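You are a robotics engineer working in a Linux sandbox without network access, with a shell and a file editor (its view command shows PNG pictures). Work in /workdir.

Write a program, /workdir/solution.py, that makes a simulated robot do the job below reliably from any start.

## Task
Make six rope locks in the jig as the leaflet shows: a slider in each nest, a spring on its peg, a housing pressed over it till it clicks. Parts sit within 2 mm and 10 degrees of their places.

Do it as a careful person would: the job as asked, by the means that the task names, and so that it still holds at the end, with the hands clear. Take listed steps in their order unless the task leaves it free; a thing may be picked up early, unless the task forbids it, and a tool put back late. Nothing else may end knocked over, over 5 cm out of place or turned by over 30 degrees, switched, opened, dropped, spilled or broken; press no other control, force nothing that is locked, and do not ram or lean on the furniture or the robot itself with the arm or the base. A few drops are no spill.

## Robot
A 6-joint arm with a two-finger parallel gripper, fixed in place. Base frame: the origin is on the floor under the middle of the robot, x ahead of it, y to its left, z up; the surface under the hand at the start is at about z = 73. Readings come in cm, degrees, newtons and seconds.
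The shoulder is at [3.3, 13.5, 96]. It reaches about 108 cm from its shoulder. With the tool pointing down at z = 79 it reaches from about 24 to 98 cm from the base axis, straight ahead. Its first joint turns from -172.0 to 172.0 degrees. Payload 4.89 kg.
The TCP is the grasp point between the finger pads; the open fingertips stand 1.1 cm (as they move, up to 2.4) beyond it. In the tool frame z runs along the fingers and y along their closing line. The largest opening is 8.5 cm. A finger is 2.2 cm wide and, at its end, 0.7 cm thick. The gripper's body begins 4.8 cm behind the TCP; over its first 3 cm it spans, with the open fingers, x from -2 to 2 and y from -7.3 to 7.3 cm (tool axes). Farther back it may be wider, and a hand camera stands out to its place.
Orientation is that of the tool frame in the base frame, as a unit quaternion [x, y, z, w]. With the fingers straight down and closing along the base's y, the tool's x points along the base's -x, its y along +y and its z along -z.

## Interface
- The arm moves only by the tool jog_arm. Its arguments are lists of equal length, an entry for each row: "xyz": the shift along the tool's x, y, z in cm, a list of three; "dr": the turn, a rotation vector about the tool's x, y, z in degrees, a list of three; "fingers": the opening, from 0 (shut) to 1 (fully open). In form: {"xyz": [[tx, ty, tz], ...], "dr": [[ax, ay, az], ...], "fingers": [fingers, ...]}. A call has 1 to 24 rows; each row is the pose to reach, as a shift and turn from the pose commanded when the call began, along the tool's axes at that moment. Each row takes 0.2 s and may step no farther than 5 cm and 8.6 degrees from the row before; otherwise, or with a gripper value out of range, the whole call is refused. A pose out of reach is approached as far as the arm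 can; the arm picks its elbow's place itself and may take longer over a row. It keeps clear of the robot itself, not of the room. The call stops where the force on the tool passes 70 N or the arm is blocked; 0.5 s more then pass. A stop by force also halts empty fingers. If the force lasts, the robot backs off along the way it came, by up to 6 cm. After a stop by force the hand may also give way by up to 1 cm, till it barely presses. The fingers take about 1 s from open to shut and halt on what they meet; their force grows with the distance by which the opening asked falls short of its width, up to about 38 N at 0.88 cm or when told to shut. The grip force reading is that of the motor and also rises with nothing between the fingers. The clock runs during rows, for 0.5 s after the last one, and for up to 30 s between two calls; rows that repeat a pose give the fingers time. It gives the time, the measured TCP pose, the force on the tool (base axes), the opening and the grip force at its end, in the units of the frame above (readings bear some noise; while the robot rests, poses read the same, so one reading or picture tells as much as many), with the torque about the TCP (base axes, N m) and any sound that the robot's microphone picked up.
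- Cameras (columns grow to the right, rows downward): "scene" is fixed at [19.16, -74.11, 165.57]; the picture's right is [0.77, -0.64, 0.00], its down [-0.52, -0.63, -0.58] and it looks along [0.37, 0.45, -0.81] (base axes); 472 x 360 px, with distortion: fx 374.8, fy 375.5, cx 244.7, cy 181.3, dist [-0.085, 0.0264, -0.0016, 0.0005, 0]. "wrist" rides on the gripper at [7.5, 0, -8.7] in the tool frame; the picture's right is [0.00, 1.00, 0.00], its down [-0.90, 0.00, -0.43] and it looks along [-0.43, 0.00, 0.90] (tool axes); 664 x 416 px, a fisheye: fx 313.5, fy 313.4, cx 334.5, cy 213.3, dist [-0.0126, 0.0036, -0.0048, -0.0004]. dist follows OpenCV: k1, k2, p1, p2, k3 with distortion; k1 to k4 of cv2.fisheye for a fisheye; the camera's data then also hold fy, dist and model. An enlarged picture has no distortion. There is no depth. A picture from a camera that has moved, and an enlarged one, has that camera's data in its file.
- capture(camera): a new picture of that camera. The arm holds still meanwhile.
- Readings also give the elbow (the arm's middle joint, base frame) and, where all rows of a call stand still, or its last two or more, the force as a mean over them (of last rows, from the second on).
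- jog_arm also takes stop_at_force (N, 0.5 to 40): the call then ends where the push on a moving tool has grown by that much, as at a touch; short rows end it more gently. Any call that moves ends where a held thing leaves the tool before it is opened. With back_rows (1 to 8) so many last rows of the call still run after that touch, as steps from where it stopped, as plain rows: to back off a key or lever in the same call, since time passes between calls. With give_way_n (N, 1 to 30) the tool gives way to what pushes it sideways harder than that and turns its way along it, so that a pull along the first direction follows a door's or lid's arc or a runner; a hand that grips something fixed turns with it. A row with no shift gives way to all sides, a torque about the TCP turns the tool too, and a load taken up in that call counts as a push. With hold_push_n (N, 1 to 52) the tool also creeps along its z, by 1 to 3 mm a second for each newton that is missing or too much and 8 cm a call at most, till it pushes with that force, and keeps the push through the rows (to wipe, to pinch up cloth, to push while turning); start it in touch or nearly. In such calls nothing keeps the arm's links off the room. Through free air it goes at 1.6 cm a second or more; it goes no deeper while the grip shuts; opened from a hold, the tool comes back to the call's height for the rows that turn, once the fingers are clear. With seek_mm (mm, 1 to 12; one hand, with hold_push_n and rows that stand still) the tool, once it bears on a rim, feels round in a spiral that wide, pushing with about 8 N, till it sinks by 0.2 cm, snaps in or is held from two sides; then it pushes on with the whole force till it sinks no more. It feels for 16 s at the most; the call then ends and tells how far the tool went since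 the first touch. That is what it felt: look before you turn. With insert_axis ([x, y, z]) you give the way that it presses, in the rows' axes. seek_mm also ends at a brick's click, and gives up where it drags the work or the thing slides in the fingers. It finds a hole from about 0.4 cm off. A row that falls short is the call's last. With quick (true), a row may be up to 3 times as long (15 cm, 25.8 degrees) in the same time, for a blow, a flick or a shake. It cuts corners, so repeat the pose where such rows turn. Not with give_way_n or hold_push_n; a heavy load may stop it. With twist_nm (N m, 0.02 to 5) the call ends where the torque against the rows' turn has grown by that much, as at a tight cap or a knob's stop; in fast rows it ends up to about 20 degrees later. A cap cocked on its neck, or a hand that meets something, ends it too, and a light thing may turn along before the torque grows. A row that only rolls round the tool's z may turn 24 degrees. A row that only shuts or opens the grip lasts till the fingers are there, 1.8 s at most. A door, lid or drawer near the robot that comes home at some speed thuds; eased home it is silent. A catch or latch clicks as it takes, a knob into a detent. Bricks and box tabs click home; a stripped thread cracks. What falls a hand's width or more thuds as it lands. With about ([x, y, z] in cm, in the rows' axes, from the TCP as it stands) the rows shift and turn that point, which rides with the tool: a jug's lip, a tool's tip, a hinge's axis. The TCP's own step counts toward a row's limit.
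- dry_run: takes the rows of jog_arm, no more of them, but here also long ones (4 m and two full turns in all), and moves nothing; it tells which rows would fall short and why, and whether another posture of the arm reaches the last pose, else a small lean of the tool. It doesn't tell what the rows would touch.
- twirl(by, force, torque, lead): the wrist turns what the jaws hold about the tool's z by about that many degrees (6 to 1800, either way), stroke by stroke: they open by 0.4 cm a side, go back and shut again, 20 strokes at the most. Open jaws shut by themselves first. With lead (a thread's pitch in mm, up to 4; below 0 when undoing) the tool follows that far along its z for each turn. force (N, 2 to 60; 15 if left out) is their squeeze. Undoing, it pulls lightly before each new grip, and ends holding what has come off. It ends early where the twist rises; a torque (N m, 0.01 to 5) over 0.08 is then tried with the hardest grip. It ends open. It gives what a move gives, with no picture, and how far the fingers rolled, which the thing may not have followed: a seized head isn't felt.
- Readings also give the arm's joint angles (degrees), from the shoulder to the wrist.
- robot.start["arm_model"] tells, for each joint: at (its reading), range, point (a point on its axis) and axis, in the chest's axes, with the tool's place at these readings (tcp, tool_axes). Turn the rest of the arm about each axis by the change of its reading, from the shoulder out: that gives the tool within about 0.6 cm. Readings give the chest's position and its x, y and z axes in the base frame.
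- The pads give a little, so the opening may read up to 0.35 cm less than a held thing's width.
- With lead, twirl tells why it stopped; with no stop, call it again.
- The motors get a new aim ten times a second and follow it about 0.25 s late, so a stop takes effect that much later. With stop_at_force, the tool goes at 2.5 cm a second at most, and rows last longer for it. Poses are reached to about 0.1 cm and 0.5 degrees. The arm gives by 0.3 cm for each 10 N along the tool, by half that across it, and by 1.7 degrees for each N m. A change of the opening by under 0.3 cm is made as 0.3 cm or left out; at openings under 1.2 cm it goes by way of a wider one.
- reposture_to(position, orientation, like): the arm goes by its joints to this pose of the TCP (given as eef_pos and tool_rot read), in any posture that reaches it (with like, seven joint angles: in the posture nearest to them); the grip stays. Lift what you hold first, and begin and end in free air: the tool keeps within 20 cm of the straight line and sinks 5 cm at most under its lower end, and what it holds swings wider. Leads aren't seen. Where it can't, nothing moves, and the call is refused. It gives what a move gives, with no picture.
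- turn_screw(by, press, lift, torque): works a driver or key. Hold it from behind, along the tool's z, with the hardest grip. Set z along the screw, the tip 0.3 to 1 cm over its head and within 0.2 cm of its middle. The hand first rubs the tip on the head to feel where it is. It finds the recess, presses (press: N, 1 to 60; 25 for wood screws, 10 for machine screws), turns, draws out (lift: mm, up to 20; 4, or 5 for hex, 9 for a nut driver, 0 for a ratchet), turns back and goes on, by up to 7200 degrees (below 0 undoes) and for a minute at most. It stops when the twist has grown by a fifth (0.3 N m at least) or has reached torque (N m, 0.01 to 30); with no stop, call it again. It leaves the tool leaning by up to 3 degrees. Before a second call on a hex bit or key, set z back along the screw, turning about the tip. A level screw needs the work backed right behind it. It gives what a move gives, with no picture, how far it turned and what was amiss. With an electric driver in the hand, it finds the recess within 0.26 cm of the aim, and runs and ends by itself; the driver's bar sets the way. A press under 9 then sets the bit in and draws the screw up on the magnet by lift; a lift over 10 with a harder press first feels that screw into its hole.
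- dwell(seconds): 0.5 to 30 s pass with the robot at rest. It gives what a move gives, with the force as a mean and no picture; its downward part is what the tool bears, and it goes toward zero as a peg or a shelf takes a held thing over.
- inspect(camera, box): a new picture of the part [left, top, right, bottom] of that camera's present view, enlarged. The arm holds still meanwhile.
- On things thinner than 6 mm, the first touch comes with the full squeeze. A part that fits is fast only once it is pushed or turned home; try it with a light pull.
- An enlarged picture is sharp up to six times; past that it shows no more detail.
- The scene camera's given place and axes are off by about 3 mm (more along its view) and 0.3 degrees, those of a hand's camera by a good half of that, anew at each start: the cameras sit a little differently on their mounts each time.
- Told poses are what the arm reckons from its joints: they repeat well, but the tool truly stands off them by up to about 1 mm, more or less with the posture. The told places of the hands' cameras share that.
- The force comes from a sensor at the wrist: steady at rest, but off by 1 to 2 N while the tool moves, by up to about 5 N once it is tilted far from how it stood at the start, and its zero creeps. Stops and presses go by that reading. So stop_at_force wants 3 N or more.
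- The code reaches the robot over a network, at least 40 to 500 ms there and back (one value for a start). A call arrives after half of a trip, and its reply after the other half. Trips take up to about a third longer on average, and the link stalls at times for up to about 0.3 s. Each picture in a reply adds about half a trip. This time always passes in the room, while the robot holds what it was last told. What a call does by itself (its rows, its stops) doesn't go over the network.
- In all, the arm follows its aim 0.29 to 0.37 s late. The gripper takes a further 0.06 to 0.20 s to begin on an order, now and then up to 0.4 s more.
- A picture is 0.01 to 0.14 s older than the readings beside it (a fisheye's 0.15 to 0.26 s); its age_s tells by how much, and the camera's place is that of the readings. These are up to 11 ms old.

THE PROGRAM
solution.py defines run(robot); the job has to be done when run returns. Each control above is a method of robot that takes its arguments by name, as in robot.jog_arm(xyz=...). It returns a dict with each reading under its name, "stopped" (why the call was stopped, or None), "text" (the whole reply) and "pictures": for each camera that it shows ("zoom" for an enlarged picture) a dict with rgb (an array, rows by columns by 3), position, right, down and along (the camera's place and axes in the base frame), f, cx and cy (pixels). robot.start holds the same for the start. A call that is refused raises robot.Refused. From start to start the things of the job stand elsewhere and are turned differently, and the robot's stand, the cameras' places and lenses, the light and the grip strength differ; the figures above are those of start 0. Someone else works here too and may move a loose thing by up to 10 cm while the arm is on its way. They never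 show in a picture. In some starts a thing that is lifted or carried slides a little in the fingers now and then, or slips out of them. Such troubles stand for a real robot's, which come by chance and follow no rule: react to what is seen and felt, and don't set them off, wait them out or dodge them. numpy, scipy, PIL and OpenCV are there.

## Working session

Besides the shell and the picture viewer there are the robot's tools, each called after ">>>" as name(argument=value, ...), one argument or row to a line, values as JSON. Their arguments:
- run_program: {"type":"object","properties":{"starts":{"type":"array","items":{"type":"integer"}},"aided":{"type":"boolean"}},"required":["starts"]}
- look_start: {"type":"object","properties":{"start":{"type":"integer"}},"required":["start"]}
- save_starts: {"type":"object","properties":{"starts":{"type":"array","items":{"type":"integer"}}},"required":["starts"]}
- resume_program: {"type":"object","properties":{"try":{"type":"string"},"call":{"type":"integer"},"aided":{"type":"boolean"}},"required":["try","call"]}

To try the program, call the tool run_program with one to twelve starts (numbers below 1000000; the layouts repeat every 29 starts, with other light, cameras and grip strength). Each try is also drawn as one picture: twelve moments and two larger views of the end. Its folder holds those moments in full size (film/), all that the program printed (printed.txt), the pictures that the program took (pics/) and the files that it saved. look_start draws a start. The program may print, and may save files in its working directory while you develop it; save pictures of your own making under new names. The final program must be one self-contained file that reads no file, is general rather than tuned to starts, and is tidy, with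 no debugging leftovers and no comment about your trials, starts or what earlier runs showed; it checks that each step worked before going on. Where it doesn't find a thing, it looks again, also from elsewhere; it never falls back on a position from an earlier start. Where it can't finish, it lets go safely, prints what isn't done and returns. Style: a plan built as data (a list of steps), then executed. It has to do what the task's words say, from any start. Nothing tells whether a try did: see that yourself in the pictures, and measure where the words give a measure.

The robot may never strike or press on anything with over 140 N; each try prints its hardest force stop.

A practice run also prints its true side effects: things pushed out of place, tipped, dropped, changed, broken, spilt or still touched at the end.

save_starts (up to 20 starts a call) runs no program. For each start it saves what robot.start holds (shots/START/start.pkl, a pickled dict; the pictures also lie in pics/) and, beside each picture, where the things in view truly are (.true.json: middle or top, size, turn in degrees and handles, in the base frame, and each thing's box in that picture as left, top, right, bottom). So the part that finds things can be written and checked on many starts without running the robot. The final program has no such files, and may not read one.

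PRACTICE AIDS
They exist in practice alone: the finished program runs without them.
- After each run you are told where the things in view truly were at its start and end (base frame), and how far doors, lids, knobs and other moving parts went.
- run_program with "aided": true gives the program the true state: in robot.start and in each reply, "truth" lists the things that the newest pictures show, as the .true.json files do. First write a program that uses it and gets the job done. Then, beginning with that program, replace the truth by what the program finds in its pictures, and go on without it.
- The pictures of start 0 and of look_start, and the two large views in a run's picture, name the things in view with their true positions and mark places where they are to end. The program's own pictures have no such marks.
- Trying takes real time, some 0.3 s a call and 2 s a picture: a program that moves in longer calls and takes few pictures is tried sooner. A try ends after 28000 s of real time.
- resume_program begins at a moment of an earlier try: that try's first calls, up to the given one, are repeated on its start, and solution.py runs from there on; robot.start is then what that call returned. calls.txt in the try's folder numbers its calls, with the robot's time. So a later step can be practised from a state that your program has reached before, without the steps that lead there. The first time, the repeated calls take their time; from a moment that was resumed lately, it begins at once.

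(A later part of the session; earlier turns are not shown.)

```bash
cd /workdir; cat src/30_arm.py src/40_bench.py
```

```text
# ---------------------------------------------------------------- the arm

FULL_OPENING = 8.53


def tip_length(opening):
    """How far the fingertips stand beyond the TCP; the fingers swing on links."""
    return 2.46 - 5.7 + np.sqrt(5.7 ** 2 - (opening / 2 - 0.6) ** 2)


def finger_boxes(opening):
    """The fingers as boxes (low corner, high corner) in the tool frame."""
    tip, inner = tip_length(opening), opening / 2
    right = [((-1.1, inner, tip - 3.8), (1.1, inner + 0.8, tip)),
             ((-1.1, inner + 0.5, tip - 3.8), (1.1, inner + 1.4, tip - 1.2)),
             ((-2.0, inner + 0.5, tip - 6.2), (2.0, inner + 3.2, tip - 3.7)),
             ((-2.0, 0.9, -8.0), (2.0, min(7.3, inner + 5.4), tip - 4.9))]
    return right + [((lo[0], -hi[1], lo[2]), (hi[0], -lo[1], hi[2])) for lo, hi in right]


BODY_BOXES = [((-3.8, -3.8, -22.0), (3.8, 3.8, -7.8)), ((-6.2, -2.2, -15.0), (-3.8, 2.2, -9.0)),
              ((3.8, -1.8, -12.0), (9.7, 1.8, -7.0))]


def box_points(low, high, spacing):
    axes = [np.linspace(a, b, int(np.ceil((b - a) / spacing)) + 1) for a, b in zip(low, high)]
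    points = np.stack(np.meshgrid(*axes), -1).reshape(-1, 3)
    return points[(np.isclose(points, low) | np.isclose(points, high)).any(1)]


@lru_cache
def hand_points(opening):
    """Points on the slim ends of the fingers, and on the bulkier rest of the hand with its camera."""
    boxes = finger_boxes(opening)
    return (np.vstack([box_points(*box, 0.3) for box in boxes[0:2] + boxes[4:6]]),
            np.vstack([box_points(*box, 1.3) for box in boxes[2:4] + boxes[6:8] + BODY_BOXES]))


WRIST_UNDERSIDE = np.array([(x, y, -np.sqrt(36 - x * x - y * y))
                            for x, y in itertools.product(np.linspace(-6, 6, 10), repeat=2) if x * x + y * y < 36])


class Kinematics:
    """Reach and posture of the arm, from the joint axes that the robot reports.

    A posture is (first joint, reach of the wrist, TCP height, wrist pitch, wrist swing, tool roll).
    """
    ROLL_LIMIT = 170.0

    def __init__(self, start):
        model = start["arm_model"]
        point, axis = np.array(model["point"]) + start["chest position"], np.array(model["axis"])
        tcp = np.array(model["tcp"]) + start["chest position"]
        side = axis[1]

        def in_plane(v):
            return np.linalg.norm(v - (v @ side) * side)
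        self.base = np.r_[point[0][:2], point[1][2]]
        self.offset = (point[5] - self.base) @ side
        self.span = in_plane(point[3] - point[1]) + in_plane(point[4] - point[3])
        self.hand = abs((tcp - point[5]) @ axis[6])
        self.link = abs((tcp - point[5]) @ axis[5])

    def posture(self, pose):
        x, z = pose[:3, 0], pose[:3, 2]
        centre = pose[:3, 3] - self.hand * z - self.base
        first = heading(centre) - np.degrees(np.arcsin(min(1.0, self.offset / np.linalg.norm(centre[:2]))))
        out, side = level(first), level(first + 90)
        link = unit(np.cross(z, side))
        return np.array([first, (centre - self.link * link) @ out, pose[2, 3],
                         np.degrees(np.arctan2(link[2], link @ out)), np.degrees(np.arcsin(np.clip(z @ side, -1, 1))),
                         np.degrees(np.arctan2(np.cross(-link, x) @ z, -link @ x))])

    def pose(self, posture):
        first, reach, height, pitch, swing, roll = posture
        axes = (turn("z", first) @ turn("y", -pitch) @ turn("x", swing) @ turn("y", 180))[:3, :3]
        origin = self.base + reach * level(first) + self.offset * level(first + 90) + axes @ [-self.link, 0, self.hand]
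        return frame(axes @ turn("z", roll)[:3, :3], np.r_[origin[:2], height])

    def wrist(self, pose):
        """The middles of the three wrist housings."""
        z = pose[:3, 2]
        side = level(self.posture(pose)[0] + 90)
        centre = pose[:3, 3] - self.hand * z
        knuckle = centre - self.link * unit(np.cross(z, side))
        return np.array([centre, knuckle, knuckle - self.offset * side])

    def spare(self, pose):
        """How much farther the arm could stretch; negative where it cannot take the pose."""
        _, reach, _, _, swing, roll = self.posture(pose)
        rise = self.wrist(pose)[1][2] - self.base[2]
        if abs(roll) > self.ROLL_LIMIT or abs(swing) > 70 or reach < (26 if rise < -7 else 19.5):
            return -1.0
        return self.span - 0.25 - np.hypot(reach, rise)

    def lifted(self, pose, height):
        """The pose with its TCP at least that high, drawn in as far as the arm's length demands."""
        if pose[2, 3] >= height:
            return pose
        posture = self.posture(pose)
        posture[2] = height
        while self.spare(self.pose(posture)) < 0 and posture[1] > 40:
            posture[1] -= 1
        return self.pose(posture)

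    def sweep(self, start, goal):
        """Poses along a way from start to goal that the joints can follow."""
        a, b = self.posture(start), self.posture(goal)
        count = int(max(gap(start, goal)[0] / 3, abs(b - a)[[0, 3, 4, 5]].max() / 6)) + 1
        return [self.pose(a + (b - a) * k / count) for k in range(1, count)] + [goal]


class Arm:
    """Moves the tool to poses in the base frame and takes pictures with the hand's camera."""

    def __init__(self, robot):
        self.robot, self.kinematics = robot, Kinematics(robot.start)
        self.heard = ""
        self._read(robot.start)
        self.aim, self.opening = self.pose, FULL_OPENING
        self.lens = robot.start["pictures"]["wrist"]
        self.mount = inverse(self.pose) @ camera_pose(self.lens)
        self.correction = np.eye(4)

    def _read(self, reply):
        self.reply = reply
        self.pose = frame(Rotation.from_quat(reply["tool_rot"]).as_matrix(), reply["eef_pos"])
        self.width, self.force = reply["grip_width"], np.array(reply["contact_force"])
        self.heard += reply["text"].lower()

    def _send(self, poses, openings, **options):
        """Run the rows; the reason why they were cut short, or None."""
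        steps = [inverse(self.aim) @ pose for pose in poses]
        self._read(self.robot.jog_arm(
            xyz=[step[:3, 3].tolist() for step in steps],
            dr=[Rotation.from_matrix(step[:3, :3]).as_rotvec(degrees=True).tolist() for step in steps],
            fingers=[float(np.clip(opening / FULL_OPENING, 0, 1)) for opening in openings], **options))
        self.opening = openings[-1]
        distance, angle = gap(poses[-1], self.pose)
        if self.reply["stopped"]:
            self.aim = self.pose
        elif np.linalg.norm(self.force) > 4:
            self.aim = poses[-1]
        else:
            self.aim = blend(poses[-1], self.pose, 0.25 if distance < 0.2 and angle < 0.8 else 1.0)
        return self.reply["stopped"]

    def follow(self, poses, opening=None, pace=4.0, **options):
        """Go through the poses at `pace` cm a row at most, then rest; tells why it stopped short."""
        rows, last = [], self.aim
        for pose in poses:
            distance, angle = gap(last, pose)
            count = int(max(distance / pace, angle / 7.5)) + 1
            rows += [blend(last, pose, k / count) for k in range(1, count + 1)]
            last = pose
        opening = self.opening if opening is None else opening
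        for chunk in np.array_split(np.array(rows), (len(rows) + 22) // 23):
            stopped = self._send([*chunk, chunk[-1]], [opening] * (len(chunk) + 1), **options)
            distance, angle = gap(chunk[-1], self.pose)
            if not stopped and (distance > 1 + 0.06 * np.linalg.norm(self.force) or angle > 5):
                stopped, self.aim = "the pose is out of reach", self.pose
            if stopped:
                return stopped
        return None

    def grip(self, opening):
        self._send([self.aim], [opening])

    def look(self, point, half, blinds=()):
        """A picture of what lies within `half` cm of the point."""
        camera, lens = self.pose @ self.mount, self.lens
        local = place(inverse(camera), point)
        angle = np.arctan2(np.linalg.norm(local[:2]), local[2])
        bent = angle * (1 + sum(k * angle ** (2 * n + 2) for n, k in enumerate(lens["dist"])))
        middle = np.array([lens["cx"], lens["cy"]]) + lens["f"] * bent * unit(local[:2])
        radius = lens["f"] * np.arctan2(half, np.linalg.norm(local))
        size = lens["rgb"].shape[1::-1]
        box = np.r_[np.clip(middle - radius, 0, np.array(size) - 20), np.clip(middle + radius, 20, size)]
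        picture = self.robot.inspect(camera="wrist", box=[int(v) for v in box])["pictures"]["zoom"]
        tool = camera_pose(picture) @ inverse(self.mount)
        fingers = [place(tool, box_points(np.array(low) - 0.03, np.array(high) + 0.03, 99))
                   for low, high in finger_boxes(self.width)]
        return View(picture, self.correction, fingers + list(blinds))


# ---------------------------------------------------------------- what is on the table

FLAT, UPSIDE_DOWN = np.eye(4), turn("x", -90)
LEVELS = (0.0, PLATE, 1.2, NEST_TOP)


def turned(attitude, period, step):
    return [turn("z", yaw) @ attitude for yaw in range(0, period, step)]


RESTING = turned(STANDING, 180, 10) + turned(FLAT, 360, 10) + turned(UPSIDE_DOWN, 180, 10)
LEANING = [pose for lean in (25, 50) for way in range(0, 360, 45)
           for pose in turned(turn(level(way), lean), 360, 15)]
TILTS = [turn(level(way), lean) for lean in range(10, 60, 10) for way in range(0, 360, 15)]
COIL_LYING = turned(FLAT, 180, 12)
NOTHING = Fit(np.eye(4), 0.0, 0.0)
SURE = 0.72


def best_of(fits):
    return max(fits, key=lambda found: found.score, default=NOTHING)


def same_pose(a, b):
    distance, angle = gap(a, b)
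    return distance < 0.3 and angle < 6


def witnesses(first, views, shape, pose):
    """The first view and up to two more that show the part well, from other sides."""
    chosen, hull = [first], place(pose, shape.hull[::9])

    def worth(view):
        parting = min(angle_between(view.eye - pose[:3, 3], other.eye - pose[:3, 3]) for other in chosen)
        return (view.shows(hull).mean() - 0.5) * min(parting, 30)
    for _ in range(2):
        chosen += [view for view in [max(views, key=worth)] if worth(view) > 1]
    return chosen


@dataclass(eq=False)
class Part:
    shape: Shape
    pose: np.ndarray
    score: float = 1.0
    nest: int = None

    @property
    def centre(self):
        return self.pose[:3, 3]

    @property
    def upright(self):
        return angle_between(self.pose[:3, 1], UP) < 3


class Bench:
    """The jig, the other fixtures and the parts, with a map of their heights over the table."""
    CELL, CORNER, SIZE = 0.1, np.array([-80.0, -60.0]), np.array([1600, 1100])
    FRONT, BACK = -38.0, 25.5
    BACKDROP = ((BACK, 17.0), (32.0, 90.0))

    def __init__(self, jig):
        self.jig, self.table, self.to_jig = jig, jig[2, 3], inverse(jig)
        self.fixtures, self.parts = [], []
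        self.ground = np.zeros(self.SIZE[::-1], np.float32)
        for depth, height in self.BACKDROP:
            self.ground[int((depth - self.CORNER[1]) / self.CELL):] = height
        self.add_fixture(JIG, jig)

    # ---- heights

    def _cells(self, points):
        local = place(self.to_jig, points)
        cells = np.clip(((local[..., :2] - self.CORNER) / self.CELL).astype(int), 1, self.SIZE - 2)
        return cells[..., 1], cells[..., 0], local[..., 2]

    def _stamp(self, heights, shape, pose):
        rows, columns, z = self._cells(place(pose, shape.cloud))
        for down, across in itertools.product((0, 1), repeat=2):
            np.maximum.at(heights, (rows + down, columns + across), z.astype(np.float32))

    def add_fixture(self, shape, pose):
        self.fixtures.append((shape, pose))
        self._stamp(self.ground, shape, pose)
        self.ground = cv2.morphologyEx(self.ground, cv2.MORPH_CLOSE, np.ones((3, 3)))
        self.shrunk, self.swollen = cv2.erode(self.ground, np.ones((7, 7))), cv2.dilate(self.ground, np.ones((3, 3)))

    def heights(self, without=()):
        heights = self.ground.copy()
        for part in self.parts:
            if part not in without:
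                self._stamp(heights, part.shape, part.pose)
        return heights

    def clearance(self, heights, points):
        """How far each point is above what lies under it."""
        rows, columns, z = self._cells(points)
        return z - heights[rows, columns]

    def screen(self, eye, points):
        """Which points a fixture hides from the eye."""
        rays = (eye - points) / (eye[2] - points[:, 2:])
        along = points + rays * np.array([0.05, 0.3, 0.6, 0.9, 1.3])[:, None, None]
        return (self.clearance(self.shrunk, along) < 0).any(0)

    def loose(self, shape=None):
        return [part for part in self.parts if part.nest is None and shape in (None, part.shape)]

    def seated(self, shape, nest):
        return next((part for part in self.parts if part.shape is shape and part.nest == nest), None)

    def resting(self, eye, shape, pose, levels):
        """Those poses on the line of sight, bottom at one of the levels, where the part neither sinks nor hovers."""
        ray = (pose[:3, 3] - eye) / (eye[2] - pose[2, 3])
        moves = np.outer(shape.bottom(pose) - self.table - np.asarray(levels), ray)
        clouds = place(pose, shape.cloud[::5]) + moves[:, None]
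        rests = (self.clearance(self.shrunk, clouds).min(1) > -0.1) & (self.clearance(self.swollen, clouds).min(1) < 0.1)
        return [shift(*move) @ pose for move in moves[rests]]

    # ---- fixtures

    def find_fixtures(self, views):
        maps = [EdgeMap(view, self.table + 1.2, 0.25) for view in views]
        searches = [(LEAFLET, (0, 16), 10, 12), (RACKS[0], (-22, 0), 12, 30), (RACKS[1], (22, 0), 12, 30),
                    (PEG_BAR, (35, 0), 12, 30)]
        for shape, spot, span, swing in searches:
            usual = self.jig @ shift(*spot)
            near = [edges for edges in maps if edges.view.shows(place(usual, shape.hull)).mean() > 0.2]
            matches = [edges.match(shape, usual @ turn("z", yaw), span, 150)
                       for edges in near for yaw in np.linspace(-swing, swing, 21)]
            if matches:
                found = fit(views, shape, max(matches, key=lambda m: m[0])[1], slack(1, 0.001, 0.001, 3),
                            (0.5, 0.3, 0.15, 0.1))
                note('fixture',shape.name,found.score) #DEV
                if found.score > 0.3:
                    self.add_fixture(shape, found.pose)
        if not any(shape is LEAFLET for shape, _ in self.fixtures):
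            self.keep_off_leaflet()

    def keep_off_leaflet(self):
        """While the leaflet's place is not known, block all the room behind the jig that it might take."""
        for aside in (-4, 4):
            self._stamp(self.ground, LEAFLET, self.jig @ shift(aside, 12.5))

    def unexplained(self, view, parts):
        """A mask of the picture without the fixtures' edges, the parts and what stands at the back."""
        mask, grow = view.free.copy(), 2 + 0.08 * view.typical_scale
        for shape, pose in self.fixtures:
            for slab in shape.slabs:
                corners = place(pose @ shape.axes, slab.corners())
                if shape is LEAFLET or np.ptp(slab.outline, axis=0).max() < 6:
                    view.paint(mask, corners, 0, grow)
                else:
                    for k in range(4):
                        view.paint(mask, corners[[k, (k + 1) % 4, k + 4, (k + 1) % 4 + 4]], 0, grow)
        view.paint(mask, place(self.jig, LETTERING), 0, grow)
        for part in parts:
            view.paint(mask, place(part.pose, part.shape.hull), 0, grow + 1)
        pixels = np.dstack(np.meshgrid(*(np.arange(2, n, 4) for n in mask.shape[::-1])))
        depth = place(self.to_jig, view.cast(pixels, self.table + 2))[..., 1]
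        return mask * cv2.resize(np.uint8((depth > self.FRONT) & (depth < self.BACK - 1)), mask.shape[::-1])

    # ---- parts

    def fit(self, *arguments):
        return fit(*arguments, screen=self.screen)

    def _polish(self, views, shape, rough):
        """Fit a slider or housing as it may rest: squarely on a level or, if that is clearly worse, leaning."""
        eye, reaches = views[0].eye, (0.25, 0.15, 0.08, 0.05)
        axis = max([s * rough.pose[:3, k] for k in (1, 2) for s in (1, -1)], key=lambda v: v[2])
        lean, best = angle_between(axis, UP), NOTHING
        if lean < 25:
            square = frame(turn(np.cross(axis, UP), lean)[:3, :3] @ rough.pose[:3, :3], rough.pose[:3, 3])
            best = best_of(self.fit(views, shape, option, slack(1, 0.001, 0.001, 5), reaches)
                           for option in self.resting(eye, shape, square, LEVELS))
        if best.score < 0.85:
            options = self.resting(eye, shape, rough.pose, np.arange(0, 2, 0.1))[::4]
            leaning = best_of(self.fit(views, shape, option, slack(1, 0.2, 10, 8), (0.3,) + reaches) for option in options)
            if leaning.score > best.score + (0.06 if self._propped(eye, shape, leaning.pose) else 0.25):
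                best = Fit(leaning.pose, leaning.score - 0.06, leaning.share)
        return best

    def _propped(self, eye, shape, pose):
        """Whether a fixture can hold the part in this leaning pose."""
        bottom, around = shape.bottom(pose), place(pose, 1.15 * shape.cloud[::5])
        prop = (around[:, 2] - self.clearance(self.swollen, around)).max()
        return prop > bottom + 0.1 and bool(self.resting(eye, shape, pose, bottom - self.table + np.r_[-0.2, 0, 0.2]))

    def _match_solid(self, masks, edges, spot):
        """Try the resting attitudes, then leaning ones, then tilts of the best so far, until one fits well."""
        view, best, tried = edges.view, Part(SLIDER, np.eye(4), 0.0), []
        for attitudes, count in ((RESTING, 5), (LEANING, 8), (TILTS, 12)):
            guesses = ([(best.shape, tilt @ frame(best.pose[:3, :3])) for tilt in TILTS] if attitudes is TILTS
                       else itertools.product((SLIDER, HOUSING), attitudes))
            matches = sorted((edges.match(shape, shift(*spot) @ attitude, 1.5) + (shape,)
                              for shape, attitude in guesses), key=lambda m: -m[0])
            roughs = [(self.fit([view], shape, pose, slack(1, 0.5, 12, 10), (0.25, 0.2, 0.12, 0.08, 0.05)), shape)
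                      for score, pose, shape in matches[:count] if score > 0.42]
            for rough, shape in sorted(roughs, key=lambda r: -r[0].score):
                if rough.score > 0.5 and best.score < 0.8 and not any(same_pose(rough.pose, t) for t in tried):
                    tried.append(rough.pose)
                    found = self._polish(witnesses(view, masks, shape, rough.pose), shape, rough)
                    best = max(best, Part(shape, found.pose, found.credit), key=lambda part: part.score)
            if best.score > SURE or matches[0][0] < 0.38 or (attitudes is LEANING and not best.score):
                break
        return best

    def _match_coil(self, masks, edges, spot):
        view = edges.view

        def borne_out(pose):
            fits = [find_coil(other, pose, 0.2, masks[other]) for other in witnesses(view, masks, SPRING, pose)]
            shares = np.array([found.share for found in fits]) + 1e-6
            return Fit(fits[0].pose, shares @ [found.score for found in fits] / shares.sum(), shares.sum())

        def match(attitudes):
            rough = best_of(find_coil(view, shift(*spot) @ attitude, 0.7, masks[view]) for attitude in attitudes)
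            return best_of(borne_out(option) for option in self.resting(view.eye, SPRING, rough.pose, LEVELS))
        found = match([STANDING])
        if found.score < SURE:
            lying = match(COIL_LYING)
            found = best_of([found, Fit(lying.pose, lying.score - 0.1, lying.share)])
        return Part(SPRING, found.pose, found.credit)

    def _candidates(self, view, mask, size, least):
        """Glittering spots of the picture, strongest first; the caller may blank more of the mask meanwhile."""
        radius, tried = size * view.typical_scale, np.ones_like(mask)
        for _ in range(20):
            small = cv2.resize(view.glitter * mask, None, fx=0.25, fy=0.25, interpolation=cv2.INTER_AREA)
            density = cv2.resize(cv2.GaussianBlur(small, (0, 0), radius / 4), mask.shape[::-1]) * tried
            row, column = np.unravel_index(density.argmax(), density.shape)
            if density[row, column] < least:
                return
            cv2.circle(tried, (int(column), int(row)), int(2.2 * radius), 0, -1)
            self.density=density[row, column] #DEV
            yield view.cast([column, row], self.table + 1.3)

    def _admit(self, new):
        """Keep the better of two findings at one place, and the best six of a kind."""
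        twins = [part for part in self.parts if (part.shape is SPRING) == (new.shape is SPRING)
                 and apart(new.pose, part.pose) < (0.8 if new.shape is SPRING else 1.3)]
        if all(part.nest is None and part.score < new.score for part in twins):
            self.parts = [part for part in self.parts if part not in twins] + [new]
        if sum(part.shape is new.shape for part in self.parts) > len(NESTS):
            self.parts.remove(min(self.loose(new.shape), key=lambda part: part.score))

    def study(self, views):
        """Add the parts that the pictures show."""
        for match, size, density, least in ((self._match_solid, 0.9, 0.13, 0.5), (self._match_coil, 0.3, 0.3, 0.35)):
            masks = {view: self.unexplained(view, self.parts) for view in views}
            for view in views:
                edges = EdgeMap(view, self.table + 1.3, 0.1, masks[view])
                for spot in self._candidates(view, masks[view], size, density):
                    part = match(masks, edges, spot)
                    LOG.append((view,spot,part,self.density)) #DEV
                    if part.score > least:
                        self._admit(part)
                        for other in views if part.score > SURE else [view]:
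                            other.paint(masks[other], place(part.pose, part.shape.hull), 0, 3 + 0.1 * other.typical_scale)

    def refit(self, part, view):
        """Find a loose part again, resting as before near its place; tells whether the picture bears it out."""
        mask = self.unexplained(view, [other for other in self.parts if other is not part])
        if part.shape is SPRING:
            found, least = find_coil(view, part.pose, 0.7, mask), 0.35
        else:
            square = max(abs(part.pose[2, 1:3])) > 0.9999
            rough = EdgeMap(view, part.centre[2], 0.1, mask).match(part.shape, part.pose, 0.7)[1]
            found = self.fit([view], part.shape, rough, slack(1, 0.001, 0.001, 5) if square else slack(1, 0.1, 3, 5),
                        (0.2, 0.15, 0.1, 0.06, 0.04))
            least = 0.55
        bottom = part.shape.bottom(found.pose) - self.table
        note('refit',part.shape.name,found.score,found.share,apart(found.pose,part.pose)) #DEV
        if found.score < least or found.share < 0.5 or not (
                self.resting(view.eye, part.shape, found.pose, bottom + np.r_[-0.2, 0, 0.2]) or part.score > SURE):
            return False
        part.pose = found.pose
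        return True

    def review(self, views):
        """Forget the loose parts within sight, then find what is there now."""
        self.parts = [part for part in self.parts if part.nest is not None
                      or sum(view.shows(place(part.pose, part.shape.hull)).all() for view in views) < 2]
        self.study(views)
```

```bash
cd /workdir; cat src/50_planner.py; cat dev/tail.py dev/build.sh
```

```text
# ---------------------------------------------------------------- grasps and ways

STANDOFF = 5.0
BITE = {SLIDER: 1.2, SPRING: 0.7, HOUSING: 1.3}
PARKING = sorted(itertools.product(range(-32, 33, 4), range(-27, -10, 4)), key=lambda s: np.hypot(s[0], 2 * (s[1] + 13)))


def thickness(shape):
    return round(2 * shape.half[2], 2)


def top_hold(shape):
    """The part's pose in the tool frame when it is held from above, ready to be fitted."""
    depth = tip_length(thickness(shape)) - BITE[shape] + shape.half[1]
    return shift(z=depth) @ turn("z", 90 if shape is SPRING else 0) @ turn("x", -90)


def tool_axes(closing, tilt):
    """The tool pointing down, then tilted about its closing line; the camera is on top for a positive tilt."""
    down = unit(closing * closing[2] - UP)
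    return frame(np.column_stack([np.cross(closing, down), closing, down])) @ turn("y", tilt)


RAISING_HOLD = inverse(shift(0, 2.2, 1.5) @ tool_axes(np.array([-1.0, 0, 0]), 55))


@dataclass
class Grasp:
    """The tool's pose as the fingers close, the part's pose in the tool frame, and how and where to set it down."""
    tool: np.ndarray
    hold: np.ndarray
    width: float
    opening: float
    attitude: np.ndarray
    goal: np.ndarray = None

    @property
    def standoff(self):
        return self.tool @ shift(z=-STANDOFF)


class Planner:
    """Chooses poses and ways for the hand among the things on the bench, leaving out those in `without`."""

    def __init__(self, bench, arm, without=(), failed=()):
        self.bench, self.arm, self.kinematics, self.failed = bench, arm, arm.kinematics, failed
        heights = bench.heights(without)
        self.fine, self.coarse = (cv2.dilate(heights, np.ones((n, n))) for n in (5, 15))

    # ---- room

    def _bulk_clearance(self, heights, tool, opening):
        wrist = (self.kinematics.wrist(tool)[:, None] + WRIST_UNDERSIDE).reshape(-1, 3)
        return self.bench.clearance(heights, np.vstack([place(tool, hand_points(round(opening, 1))[1]), wrist])).min()

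    def roomy(self, tool, opening):
        """Whether the arm reaches the pose with room for all but the fingers' ends."""
        return self.kinematics.spare(tool) > 0 and self._bulk_clearance(self.coarse, tool, opening) > 0.8

    def admits(self, tool, width, opening):
        """Whether the hand can come in along its fingers, work them between the two openings and rise."""
        stations = [(tool, width), (tool, opening)] + [(tool @ shift(z=-back), opening) for back in (1, 2.5)]
        return (all(self.bench.clearance(self.fine, place(pose, hand_points(round(at, 1))[0])).min() > 0.07
                    for pose, at in stations)
                and all(self.roomy(pose, opening) for pose in (tool, tool @ shift(z=-STANDOFF), raised(tool, 3))))

    def admits_fitting(self, shape, seat):
        """Whether a part can be brought down onto its seat and let go there."""
        over_nest = place(raised(seat, NEST_TOP - PLATE + 0.1), shape.cloud[::5])
        return (self.admits(seat @ inverse(top_hold(shape)), thickness(shape), thickness(shape) + 1.0)
                and (shape is not SLIDER or self.bench.clearance(self.fine, over_nest).min() > 0))

    def way(self, goal, opening, load=np.zeros((0, 3))):
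        """Poses that lead from where the tool is to the goal, over everything; `load` is what it holds."""
        start, ceiling = self.arm.aim, np.maximum(self.coarse, 3.0)
        ends = np.vstack([hand_points(round(opening, 1))[0][::5], load])
        for height in self.bench.table + np.array([0, 10, 12, 15, 19, 24, 30, 38]):
            up, over = (self.kinematics.lifted(pose, height) for pose in (start, goal))
            poses = self.kinematics.sweep(up, over)
            if all(self.kinematics.spare(pose) > -0.2 and self._bulk_clearance(ceiling, pose, opening) > 1.5
                   and self.bench.clearance(ceiling, place(pose, ends)).min() > 1.0 for pose in [up] + poses):
                return [up] + poses + [goal]
        raise Setback("there is no free way")

    def vantage(self, point, distance, bearing=0.0, tilts=(0, 10, 20, 30, 45, -10, -25)):
        """A pose whose camera sees the point from that far; the bearing counts from the arm's own direction."""
        facing = heading(point - self.kinematics.base) + bearing
        for tilt, slant in itertools.product(tilts, (20, 10)):
            axes = (turn("z", facing) @ turn("y", 180 - tilt))[:3, :3]
            ray = level(facing) * np.sin(np.radians(slant + tilt)) - UP * np.cos(np.radians(slant + tilt))
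            pose = frame(axes, point - ray * distance - axes @ self.arm.mount[:3, 3])
            if self.kinematics.spare(pose) > 0.5 and self._bulk_clearance(self.coarse, pose, FULL_OPENING) > 3:
                return pose
        return None

    # ---- grasps

    def _effort(self, tool):
        """A cost for turning the hand and for repeating a grasp that has failed."""
        repeats = sum(distance < 2.5 and angle < 20 for distance, angle in (gap(tool, old) for old in self.failed))
        return 0.004 * gap(tool, self.arm.aim)[1] + 6 * repeats

    def top_grasp(self, part):
        """A grasp from straight above with which an upright part can be fitted, or None."""
        hold, width = top_hold(part.shape), thickness(part.shape)
        tools = [part.pose @ turn("y", yaw) @ inverse(hold) for yaw in range(0, 360, 15 if part.shape is SPRING else 180)]
        for play, tool in itertools.product((1.2, 0.8), sorted(tools, key=self._effort) if part.upright else ()):
            if self._effort(tool) < 12 and self.admits(tool, width, width + play):
                return Grasp(tool, hold, width, width + play, STANDING)
        return None

    @staticmethod
    def _twists(part):
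        """Poses into which the closing jaws may turn the part, with a cost for each."""
        if part.shape is SPRING:
            ways = [turn("y", yaw) for yaw in range(0, 180, 12)] if part.upright else [np.eye(4), turn("z", 180)]
            return [(part.pose @ way, 0) for way in ways]
        axis = "y" if abs(part.pose[2, 1]) > 0.9 else "z"
        return [(part.pose @ turn(axis, twist), 0.15 * abs(twist)) for twist in (0, 12, -12, 24, -24)]

    def _attitudes(self, part):
        """Tool directions for moving a part, each with the attitude in which it can then be set down."""
        standing = abs(part.pose[2, 1]) > 0.9
        for (pose, cost), k, side in itertools.product(self._twists(part), range(3), (1, -1)):
            closing = side * pose[:3, k]
            if abs(closing[2]) > 0.45 or (part.shape is SPRING and k):
                continue
            extra = cost + 3 * abs(closing[2]) + (1.5 if k == (0 if standing else 1) else 0)
            for tilt in (0, 15, -15, 25, -25, 35, -35, 45, 55, 62):
                axes = tool_axes(closing, tilt)
                for attitude, detour in ((STANDING, 0), (FLAT, 10), (turn("y", 180), 10)):
                    there = attitude[:3, :3] @ pose[:3, :3].T @ axes[:3, :3]
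                    fitting = (standing or not cost) if attitude is STANDING else not (part.upright or part.shape is SPRING)
                    if fitting and abs(there[2, 1]) < 0.1 and there[2, 2] < -0.45 and there[2, 0] > -0.62:
                        yield pose, axes, attitude, extra + detour + 0.02 * abs(tilt)

    def _bites(self, part, pose, axes, attitude):
        """Places for the pads on the part, for one direction of the tool, with a cost for each."""
        shape, turning = part.shape, axes[:3, :3]
        cloud = (shape.cloud @ pose[:3, :3].T) @ turning
        low, high = cloud[:, 1].min(), cloud[:, 1].max()
        patch = cloud[(cloud[:, 1] > high - 0.03) | (cloud[:, 1] < low + 0.03)]
        extent = 2 * abs((shape.hull @ part.pose[:3, :3].T) @ turning[:, 1] - (low + high) / 2).max()
        tip, middle = tip_length(high - low), turning[:, 1] * (low + high) / 2
        corners = np.array([(x, y * (at / 2 + 0.8), tip_length(at))
                            for x in (-1.1, 1.1) for y in (-1, 1) for at in (high - low, extent + 1.0)])
        rise = shape.bottom(pose) - pose[2, 3] - (corners @ turning.T)[:, 2].min()
        upward = unit(UP - turning[:, 1] * turning[2, 1])
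        across = np.cross(turning[:, 1], upward)
        for height, aside in itertools.product((0.12, 0.25, 0.5, 0.9, 1.4, 1.9), np.arange(-1.8, 1.81, 0.2)):
            origin = middle + across * (aside - tip * across @ turning[:, 2])
            origin = origin + upward * (rise + height - origin[2]) / upward[2]
            on_pad = patch - origin @ turning
            bite = np.minimum(tip - on_pad[:, 2], 1.1 - abs(on_pad[:, 0]))
            tool = frame(turning, pose[:3, 3] + origin)
            hold = inverse(tool) @ pose
            spare = place(attitude @ inverse(hold), corners)[:, 2].min() - shape.bottom(attitude)
            if bite.max() > 0.18 and spare > 0.1:
                cost = 0.4 * (height < 0.2) + 0.8 * (spare < 0.22) + 0.1 * abs(aside) - 8 * np.clip(bite, 0, 0.5).mean()
                for play, extra in ((1.0, 0), (0.65, 1.5)):
                    yield cost + extra, Grasp(tool, hold, high - low, extent + play, attitude)

    def moving_grasp(self, part, most=np.inf):
        """A grasp that takes the part to a free spot, upright if it can be done, or None."""
        ranked = []
        for pose, axes, attitude, cost in self._attitudes(part):
            rough = shift(*part.centre) @ axes @ shift(z=-2.0)
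            if cost < most and self.roomy(raised(rough, 0.5), 3.0):
                ranked.append((cost + self._effort(rough), pose, axes, attitude))
        ranked.sort(key=lambda entry: entry[0])
        best, least = None, np.inf
        for cost, pose, axes, attitude in ranked:
            if cost - 4 > least:
                break
            for extra, grasp in sorted(self._bites(part, pose, axes, attitude), key=lambda entry: entry[0])[:60]:
                if cost + extra < least and self.admits(grasp.tool, grasp.width, grasp.opening):
                    grasp.goal = self.parking(part.shape, grasp)
                    if grasp.goal is not None:
                        best, least = grasp, cost + extra
                    break
        return best

    def parking(self, shape, grasp):
        """A pose on a free spot where the held part can be set down, and taken again as its next step needs."""
        attitude = grasp.attitude
        disc = np.vstack([np.c_[circle(0, 0, radius), np.zeros(40)] for radius in (0.1, 1.3, 2.6, 3.8)])
        follow_up = top_hold(shape) if attitude[2, 1] > 0.9 else RAISING_HOLD
        for spot in PARKING:
            ground = self.bench.jig @ shift(*spot, -shape.bottom(attitude))
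            if self.bench.clearance(self.coarse, place(self.bench.jig @ shift(*spot), disc)).min() < -0.1:
                continue
            goals = [ground @ turn("z", yaw) @ attitude for yaw in range(0, 360, 30)]
            for goal in sorted(goals, key=lambda pose: abs(self.kinematics.posture(pose @ inverse(grasp.hold))[5])):
                sides = [goal @ turn("y", yaw) @ inverse(follow_up) for yaw in (0, 180)]
                if (self.admits(raised(goal @ inverse(grasp.hold), 0.1), grasp.width, grasp.opening)
                        and any(tool[2, 2] < 0 and self.roomy(tool, 5.0) for tool in sides)):
                    return goal
        return None


import pickle, time, sys
LOG=[]
DATA=dict(views=[],notes=[],states=[]); T0=time.time(); JOB=[]
def _f(v):
    if isinstance(v,(float,np.floating)): return f'{v:.2f}'
    if isinstance(v,np.ndarray): return '['+' '.join(f'{x:.2f}' for x in v.ravel())+']'
    if isinstance(v,Job): return ' '.join(f'{p.shape.name[:2]}{p.score:.2f}' for p in v.bench.parts)
    return str(v)
def note(*a):
    if JOB: DATA['notes'].append(f"{time.time()-T0:4.0f}s c{JOB[0].calls} v{len(DATA['views'])-1} "+' '.join(map(_f,a)))
def _state(b): return None if b is None else (b.jig,[(s.name,p) for s,p in b.fixtures],[(p.shape.name,p.pose,p.score,p.nest) for p in b.parts])
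class Spy:
    def __init__(s,robot): s._r=robot; s.start=robot.start; s.Refused=robot.Refused; s.calls=0
    def __getattr__(s,k):
        f=getattr(s._r,k)
        def g(**a):
            s.calls+=1; r=f(**a)
            if r.get('truth'): DATA.setdefault('truth',[]).append((s.calls,r['truth']))
            return r
        return g
_look=Job.look
def look(self,point,half):
    v=_look(self,point,half)
    DATA['views'].append(dict(tag=sys._getframe(1).f_code.co_name,call=self.robot.calls,tool=self.arm.pose,width=self.arm.width,corr=self.arm.correction.copy(),point=np.array(point),free=np.packbits(v.free),state=_state(self.bench),load=self.load and (self.load[0].shape.name,self.load[1].hold)))
    return v
Job.look=look
_run=run
def run(robot):
    global print
    robot=Spy(robot); JOB[:]=[robot]; DATA.update(views=[],notes=[]); import builtins
    def print(*a): builtins.print(*a); note('PRINT',*a)
    try: _run(robot)
    finally:
        pickle.dump(DATA,open('log.pkl','wb')); open('notes.txt','w').write('\n'.join(DATA['notes'])+'\n')
#!/bin/bash
cd /workdir; cat src/*.py dev/tail.py > dev/sol.py
```

```bash
cd /workdir; cat src/60_job.py
```

```text
# ---------------------------------------------------------------- the job

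STACK = (SLIDER, SPRING, HOUSING)
CARRYING_HEIGHT = 5.6
INNER_SPOTS = [(u, 8) for u in range(-36, 37, 18)] + [(u, -13) for u in range(36, -37, -18)]
OUTER_SPOTS = [(-52, 10), (-52, -12), (-40, -30), (-20, -31), (0, -31), (20, -31), (40, -30), (52, -12), (52, 10)]


@dataclass(frozen=True)
class Fitting:
    """How a kind of part goes on: heights over the slider's middle and over its own seat, push, search step."""
    seat: float
    entry: float
    push: float
    stride: tuple


FITTINGS = {SLIDER: Fitting(0.0, 0.8, 14.0, (0.12, 0.06)),
            SPRING: Fitting(1.16, 1.2, 3.5, (0.08, 0.08)),
            HOUSING: Fitting(0.96, 2.65, 5.0, (0.25, 0.07))}
SLIDER_SEAT = 2.3
SEARCH = [(0, 0), (0, 0), (0, 1), (0, -1), (1, 0), (-1, 0), (1, 1), (-1, -1), (1, -1), (-1, 1),
          (0, 2), (0, -2), (2, 0), (-2, 0)]


class Job:
    """The robot's skills. `load` is the part in the hand and its grasp; `doubts` are places to look at again."""

    def __init__(self, robot):
        self.robot, self.arm = robot, Arm(robot)
        self.bench, self.overview, self.jig_views = None, None, []
        self.load, self.doubts, self.failed = None, [], []

    # ---- moving and looking

    def planner(self, *without):
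        return Planner(self.bench, self.arm, without, self.failed)

    def move(self, poses, opening=None, **options):
        stopped = self.arm.follow(poses, opening, **options)
        if stopped:
            self.doubts.append(self.arm.pose[:3, 3])
            raise Setback(f"the move ended early: {stopped}")

    def creep(self, *poses, opening=None):
        """A short move near things, which ends at a touch."""
        self.move(poses, opening, pace=0.5, stop_at_force=8)

    def feel(self, pose, force):
        """Go slowly toward the pose until it is reached or something is in the way; how far the tool stays above it."""
        self.arm.follow([pose], pace=0.15, stop_at_force=force)
        if self.load:
            self.check_load()
        return self.arm.pose[2, 3] - pose[2, 3]

    def held_points(self):
        return place(self.load[1].hold, self.load[0].shape.hull[::3]) if self.load else np.zeros((0, 3))

    def travel(self, goal, opening=None):
        width = self.arm.width if self.load else max(self.arm.width, opening or 0)
        self.move(self.planner().way(goal, width, self.held_points()), opening)
        if self.load:
            self.check_load()

    def look(self, point, half):
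        return self.arm.look(point, half, [place(self.arm.pose, self.held_points())] if self.load else [])

    def tour(self, stations, distance, half, **options):
        """Pictures of the points, each from its bearing."""
        views = []
        for point, bearing in stations:
            pose = self.planner().vantage(point, distance, bearing, **options)
            if pose is not None:
                self.travel(pose, None if self.load else FULL_OPENING)
                views.append(self.look(point, half))
        return views

    # ---- finding things

    def find_jig(self):
        """Find the jig from above the middle of the scene camera's picture, then measure it and the hand's camera."""
        scene = self.robot.start["pictures"]["scene"]
        middle = scene["position"] + scene["along"] * (TABLE_GUESS - scene["position"][2]) / scene["along"][2]
        facing = heading(middle - self.arm.kinematics.base)
        self.move([self.arm.kinematics.lifted(self.arm.aim, TABLE_GUESS + 36)])
        for aside, bearing in ((0, 0), (20, 20), (-20, -20)):
            guess = shift(*(middle + aside * level(facing + 90))) @ turn("z", facing - 90)
            self.bench = Bench(guess)
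            for view in self.tour([(guess[:3, 3], bearing)], 52, 34):
                edges, self.overview = EdgeMap(view, TABLE_GUESS + 1.4, 0.25), view
                rough = max((edges.match(JIG, guess @ turn("z", yaw), 22, 200) for yaw in range(-90, 90, 2)),
                            key=lambda match: match[0])[1]
                found = fit([view], JIG, rough, slack(1, 0.01, 0.1, 5), (0.5, 0.3, 0.2))
                note('jig',found.score) #DEV
                if found.score > 0.3:
                    return self.measure_jig(found.pose)
        raise Setback("the jig is not in sight")

    def measure_jig(self, jig):
        self.bench, middle = Bench(jig), jig[:3, 3] + 1.4 * UP
        self.bench.keep_off_leaflet()
        views = self.tour([(middle, 0)], 27, 9.5, tilts=(25, 10))
        views += self.tour([(middle, bearing) for bearing in (85, 0, -85, -160)], 18, 9.5)
        jig, self.arm.correction = calibrate(views, jig)
        scores = [fit([view], NEST_WALLS, jig, slack(0.01, 0.01, 0.01, 0.01), (0.06,)).score for view in views]
        note('cal',np.round(scores,2),jig[:3,3],self.arm.correction[:3,3]) #DEV
        if len(views) < 3 or np.median(scores) < 0.4:
            self.arm.correction = np.eye(4)
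            raise Setback("the pictures of the jig do not agree")
        self.overview.pose = self.overview.told @ self.arm.correction
        self.bench, self.jig_views = Bench(jig), views
        self.bench.keep_off_leaflet()

    def survey(self, spots, bearing=0.0):
        return self.tour([(place(self.bench.jig, [u, v, 1]), bearing) for u, v in spots], 37, 14)

    def complete(self):
        return sum(part.score > 0.5 for part in self.bench.parts) == len(STACK) * len(NESTS)

    def find_parts(self):
        views = self.survey(INNER_SPOTS)
        self.bench = Bench(self.bench.jig)
        self.bench.find_fixtures([self.overview] + views)
        self.bench.study(self.jig_views + views)
        if not self.complete():
            self.bench.study(self.survey(OUTER_SPOTS) + views)
        note('parts',self) #DEV

    def look_again(self, point, distance=26, half=11):
        point = np.r_[point[:2], self.bench.table + 1]
        self.bench.review(self.tour([(point, -40), (point, 40)], distance, half))

    def search(self, shape, around):
        """Look for a missing part: near the given place, then over the whole table from changing sides."""
        near = np.array(INNER_SPOTS + OUTER_SPOTS)
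        near = near[np.argsort(np.linalg.norm(near - place(self.bench.to_jig, around)[:2], axis=1))]
        for spots, bearing in ((near[:4], 0), (INNER_SPOTS, 30), (OUTER_SPOTS, 0), (INNER_SPOTS, -50)):
            if not self.bench.loose(shape):
                self.bench.study(self.survey(spots, bearing))
        if not self.bench.loose(shape):
            raise Setback(f"no loose {shape.name} is in sight")

    # ---- taking and leaving

    def check_load(self):
        if self.arm.width < 0.3:
            self.doubts.append(self.arm.pose[:3, 3])
            self.load = None
            raise Setback("the part has left the fingers")

    def take(self, part, choose):
        """Take the part with the grasp that `choose` picks, after a close look from just above it."""
        looked = False
        for _ in range(4):
            grasp = choose(self.planner(part), part)
            if grasp is None:
                raise Setback(f"the {part.shape.name} cannot be taken as planned")
            distance, angle = gap(grasp.standoff, self.arm.aim)
            if looked and distance < 1.5 and angle < 14:
                break
            self.travel(grasp.standoff, grasp.opening)
            view, looked = self.look(part.centre, 5), True
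            if not self.bench.refit(part, view):
                self.doubts.append(part.centre)
                raise Setback(f"the {part.shape.name} is not as it was seen before")
            for other in self.bench.loose():
                if other is not part and apart(other.pose, part.pose) < 4.5:
                    self.bench.refit(other, view)
        self.grasp(part, grasp)
        return grasp

    def grasp(self, part, grasp):
        self.failed.append(grasp.tool)
        self.doubts.append(part.centre)
        self.creep(grasp.standoff, grasp.tool @ shift(z=-0.6), opening=grasp.opening)
        self.feel(grasp.tool, 4)
        if gap(self.arm.pose, grasp.tool)[0] > 0.35:
            raise Setback("the fingers met something on their way down")
        self.arm.grip(0.0)
        note('grip',part.shape.name,self.arm.width,grasp.width,(inverse(grasp.tool)@self.arm.pose)[:3,3]) #DEV
        if not max(0.4, 0.7 * grasp.width) < self.arm.width < grasp.width + 0.35:
            self.arm.grip(max(grasp.opening, self.arm.width + 0.6))
            raise Setback(f"the fingers did not close on the {part.shape.name}")
        grasp.hold = shift(*(inverse(self.arm.pose) @ grasp.tool)[:3, 3] * [1, 0, 1]) @ grasp.hold
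        self.bench.parts.remove(part)
        self.load = part, grasp
        self.creep(raised(self.arm.aim, 3.0))
        self.check_load()
        self.failed.pop()
        self.doubts.pop()

    def let_go(self, opening):
        part, grasp = self.load
        self.arm.grip(opening)
        self.load = None
        self.bench.parts.append(part)
        self.creep(self.arm.aim @ shift(z=-STANDOFF))

    def set_down(self):
        """Put the held part on the spot that its grasp names, or else on some free spot."""
        part, grasp = self.load
        goal, grasp.goal = grasp.goal, None
        if goal is None:
            goal = self.planner().parking(part.shape, grasp)
        if goal is None:
            raise Setback("there is no free spot")
        tool = goal @ inverse(grasp.hold)
        self.travel(raised(tool, 3.0))
        if not self.arm.follow([raised(tool, 0.7)], pace=0.5, stop_at_force=4):
            self.feel(raised(tool, -0.5), 3)
        above = self.arm.pose[2, 3] - tool[2, 3]
        note('set',part.shape.name,above) #DEV
        if abs(above) > 0.3:
            self.doubts.append(goal[:3, 3])
        if above > 1.0:
            raise Setback("the spot is not free")
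        part.pose, part.score = goal, 0.7
        self.let_go(grasp.opening)

    def relocate(self, part, depth=0):
        """Move a part to a free spot; a neighbour that is in the way goes first."""
        if self.planner(part).moving_grasp(part) is None:
            neighbour = self.blocker(part.centre, [part], lambda planner: planner.moving_grasp(part) is not None)
            if neighbour is None or depth > 1:
                self.doubts.append(part.centre)
                raise Setback(f"there is no way to take the {part.shape.name}")
            return self.relocate(neighbour, depth + 1)
        self.take(part, Planner.moving_grasp)
        self.set_down()

    def blocker(self, point, gone, works):
        """The loose part near the point that must go before `works` holds, or None."""
        near = sorted((part for part in self.bench.loose() if part not in gone),
                      key=lambda part: np.linalg.norm(part.centre - point))[:4]
        return next((part for k, part in enumerate(near) if works(self.planner(*gone, *near[:k + 1]))), None)

    # ---- fitting

    def seat(self, shape, nest):
        """Where the part belongs: in its nest, or on the slider as that was last seen."""
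        if shape is SLIDER:
            return self.bench.jig @ shift(*NESTS[nest], SLIDER_SEAT) @ STANDING
        return raised(self.bench.seated(SLIDER, nest).pose, FITTINGS[shape].seat)

    def sight_seat(self, shape, nest):
        """The part's seat as it shows from here, which leaves out most errors of the arm and the camera."""
        base = self.bench.jig @ shift(*NESTS[nest]) if shape is SLIDER else self.bench.seated(SLIDER, nest).pose
        view = self.look(self.seat(SLIDER, nest)[:3, 3], 3.5)
        found = self.bench.fit([view], NEST if shape is SLIDER else SLIDER, base, slack(0.15, 0.001, 0.001, 0.5))
        note('seat',shape.name,found.score,found.share,(inverse(base)@found.pose)[:3,3]) #DEV
        if found.score > 0.4 and apart(found.pose, base) < 0.3:
            return found.pose @ inverse(base) @ self.seat(shape, nest)
        return self.seat(shape, nest)

    def insert(self, nest):
        """Bring the held part down onto its seat, feeling sideways where it catches."""
        part, grasp = self.load
        fitting, seat = FITTINGS[part.shape], self.seat(part.shape, nest)
        ways = [turn("y", yaw) @ inverse(grasp.hold) for yaw in (0, 180)]
        way = min(ways, key=lambda w: abs(self.arm.kinematics.posture(seat @ w)[5]))
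        self.travel(raised(seat @ way, self.bench.table + CARRYING_HEIGHT - part.shape.bottom(seat)) @ shift(x=-3))
        seat = self.sight_seat(part.shape, nest)
        self.creep(raised(seat @ way, self.bench.table + CARRYING_HEIGHT - part.shape.bottom(seat)))
        for along, across in np.array(SEARCH) * fitting.stride:
            tool = seat @ shift(x=along, z=across) @ way
            self.creep(raised(tool, fitting.entry + 0.45))
            above = self.feel(raised(tool, -0.1), fitting.push) - 0.1
            note('ins',part.shape.name,along,across,above,(inverse(seat)@self.arm.pose@grasp.hold)[:3,3][[0,2]],self.arm.force) #DEV
            if above < 0.4:
                part.pose = seat
                return tool
            self.arm.follow([raised(self.arm.aim, fitting.entry + 0.45 - above)], pace=0.5)
        raise Setback(f"the {part.shape.name} does not go on")

    def press_home(self, tool):
        """Push in small steps until the housing is heard to snap; tells whether it did."""
        rest = self.arm.force[2]
        for depth in np.arange(0.3, 3.5, 0.3):
            if "snap" in self.arm.heard or "click" in self.arm.heard or self.arm.force[2] - rest > 52:
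                break
            self.arm.follow([raised(tool, -depth)], pace=0.15)
        note('press',self.arm.force[2]-rest,self.arm.pose[2,3]-tool[2,3],'snap' in self.arm.heard) #DEV
        self.arm.follow([raised(tool, min(0.05, self.arm.pose[2, 3] - tool[2, 3] + 0.1))], pace=0.5)
        return "snap" in self.arm.heard or "click" in self.arm.heard

    def verify(self, part):
        """Whether a picture from here shows the part on its seat."""
        view, seat = self.look(part.centre, 3.5), self.seat(part.shape, part.nest)
        if part.shape is SPRING:
            found = find_coil(view, seat, 0.1, view.free)
            note('verify',part.shape.name,found.score) #DEV
            return True
        found = self.bench.fit([view], part.shape, seat, slack(0.2, 0.2, 3, 3))
        distance, angle = gap(found.pose, seat)
        note('verify',part.shape.name,found.score,found.share,(inverse(seat)@found.pose)[:3,3],angle) #DEV
        part.pose = shift(*(found.pose - seat)[:2, 3]) @ seat
        return found.score > 0.45 and distance < 0.35 and angle < 8

    def ready_part(self, shape, nest):
        """A part of this kind that can be taken from above and fitted, once all that hinders is moved."""
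        for _ in range(8):
            seat = self.seat(shape, nest)
            self.search(shape, self.arm.pose[:3, 3])
            parts = sorted(self.bench.loose(shape), key=lambda part: (part.score < 0.5, apart(part.pose, seat)))
            ready = next((part for part in parts if self.planner(part).top_grasp(part)), None)
            stack = [part for part in self.bench.parts if part.nest == nest] + [ready]
            if not self.planner(*stack).admits_fitting(shape, seat):
                hindrance = self.blocker(seat[:3, 3], stack, lambda planner: planner.admits_fitting(shape, seat))
                if hindrance is not None:
                    self.relocate(hindrance)
                    continue
            if ready is not None:
                return ready
            self.relocate(next((part for part in parts if self.planner(part).moving_grasp(part, 9)), parts[0]))
        raise Setback(f"no {shape.name} could be made ready")

    def fit_part(self, shape, nest):
        if self.bench.seated(shape, nest):
            return
        if shape is not SLIDER:
            self.fit_part(STACK[STACK.index(shape) - 1], nest)
        part = self.ready_part(shape, nest)
        self.take(part, Planner.top_grasp)
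        self.arm.heard = ""
        tool = self.insert(nest)
        home = shape is not HOUSING or self.press_home(tool)
        part.nest = nest
        self.let_go(thickness(shape) + 1.0)
        if not (self.verify(part) and home):
            self.bench.parts.remove(part)
            self.doubts.append(part.centre)
            raise Setback(f"the {shape.name} does not sit right")

    # ---- recovery and ending

    def recover(self):
        """Back off, look again at all that is in doubt, and set down what is in the hand."""
        if self.load or self.doubts:
            self.arm.follow([raised(self.arm.pose, 3.0)], pace=0.5, stop_at_force=15)
        if self.load and self.arm.width < 0.3:
            self.load = None
        while self.load or self.doubts:
            if self.doubts:
                point = self.doubts.pop()
                self.doubts = [other for other in self.doubts if np.linalg.norm((other - point)[:2]) > 5]
                self.look_again(point)
            else:
                self.set_down()

    def withdraw(self):
        self.travel(self.arm.kinematics.lifted(self.arm.aim, self.bench.table + 25), FULL_OPENING)


@dataclass
class Step:
    name: str
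    action: callable
    arguments: tuple = ()
    vital: bool = False


def make_plan(job):
    return ([Step("find the jig", job.find_jig, vital=True), Step("find the parts", job.find_parts, vital=True)]
            + [Step(f"fit {shape.name} {nest + 1}", job.fit_part, (shape, nest))
               for shape in STACK for nest in range(len(NESTS))]
            + [Step("take the hand away", job.withdraw)])


def attempt(job, step, tries=7):
    """Carry out a step, recovering from setbacks; tells whether it got done."""
    for _ in range(tries):
        try:
            job.recover()
            step.action(*step.arguments)
            return True
        except (Setback, job.robot.Refused) as reason:
            print(f"{step.name}: {reason}")
    return False


def run(robot):
    job = Job(robot)
    plan, undone = make_plan(job), []
    for index, step in enumerate(plan):
        note('step',step.name) #DEV
        if not attempt(job, step):
            undone += plan[index:] if step.vital else [step]
            if step.vital:
                break
    print("Not done: " + ", ".join(step.name for step in undone) if undone else "Six rope locks are assembled.")
```

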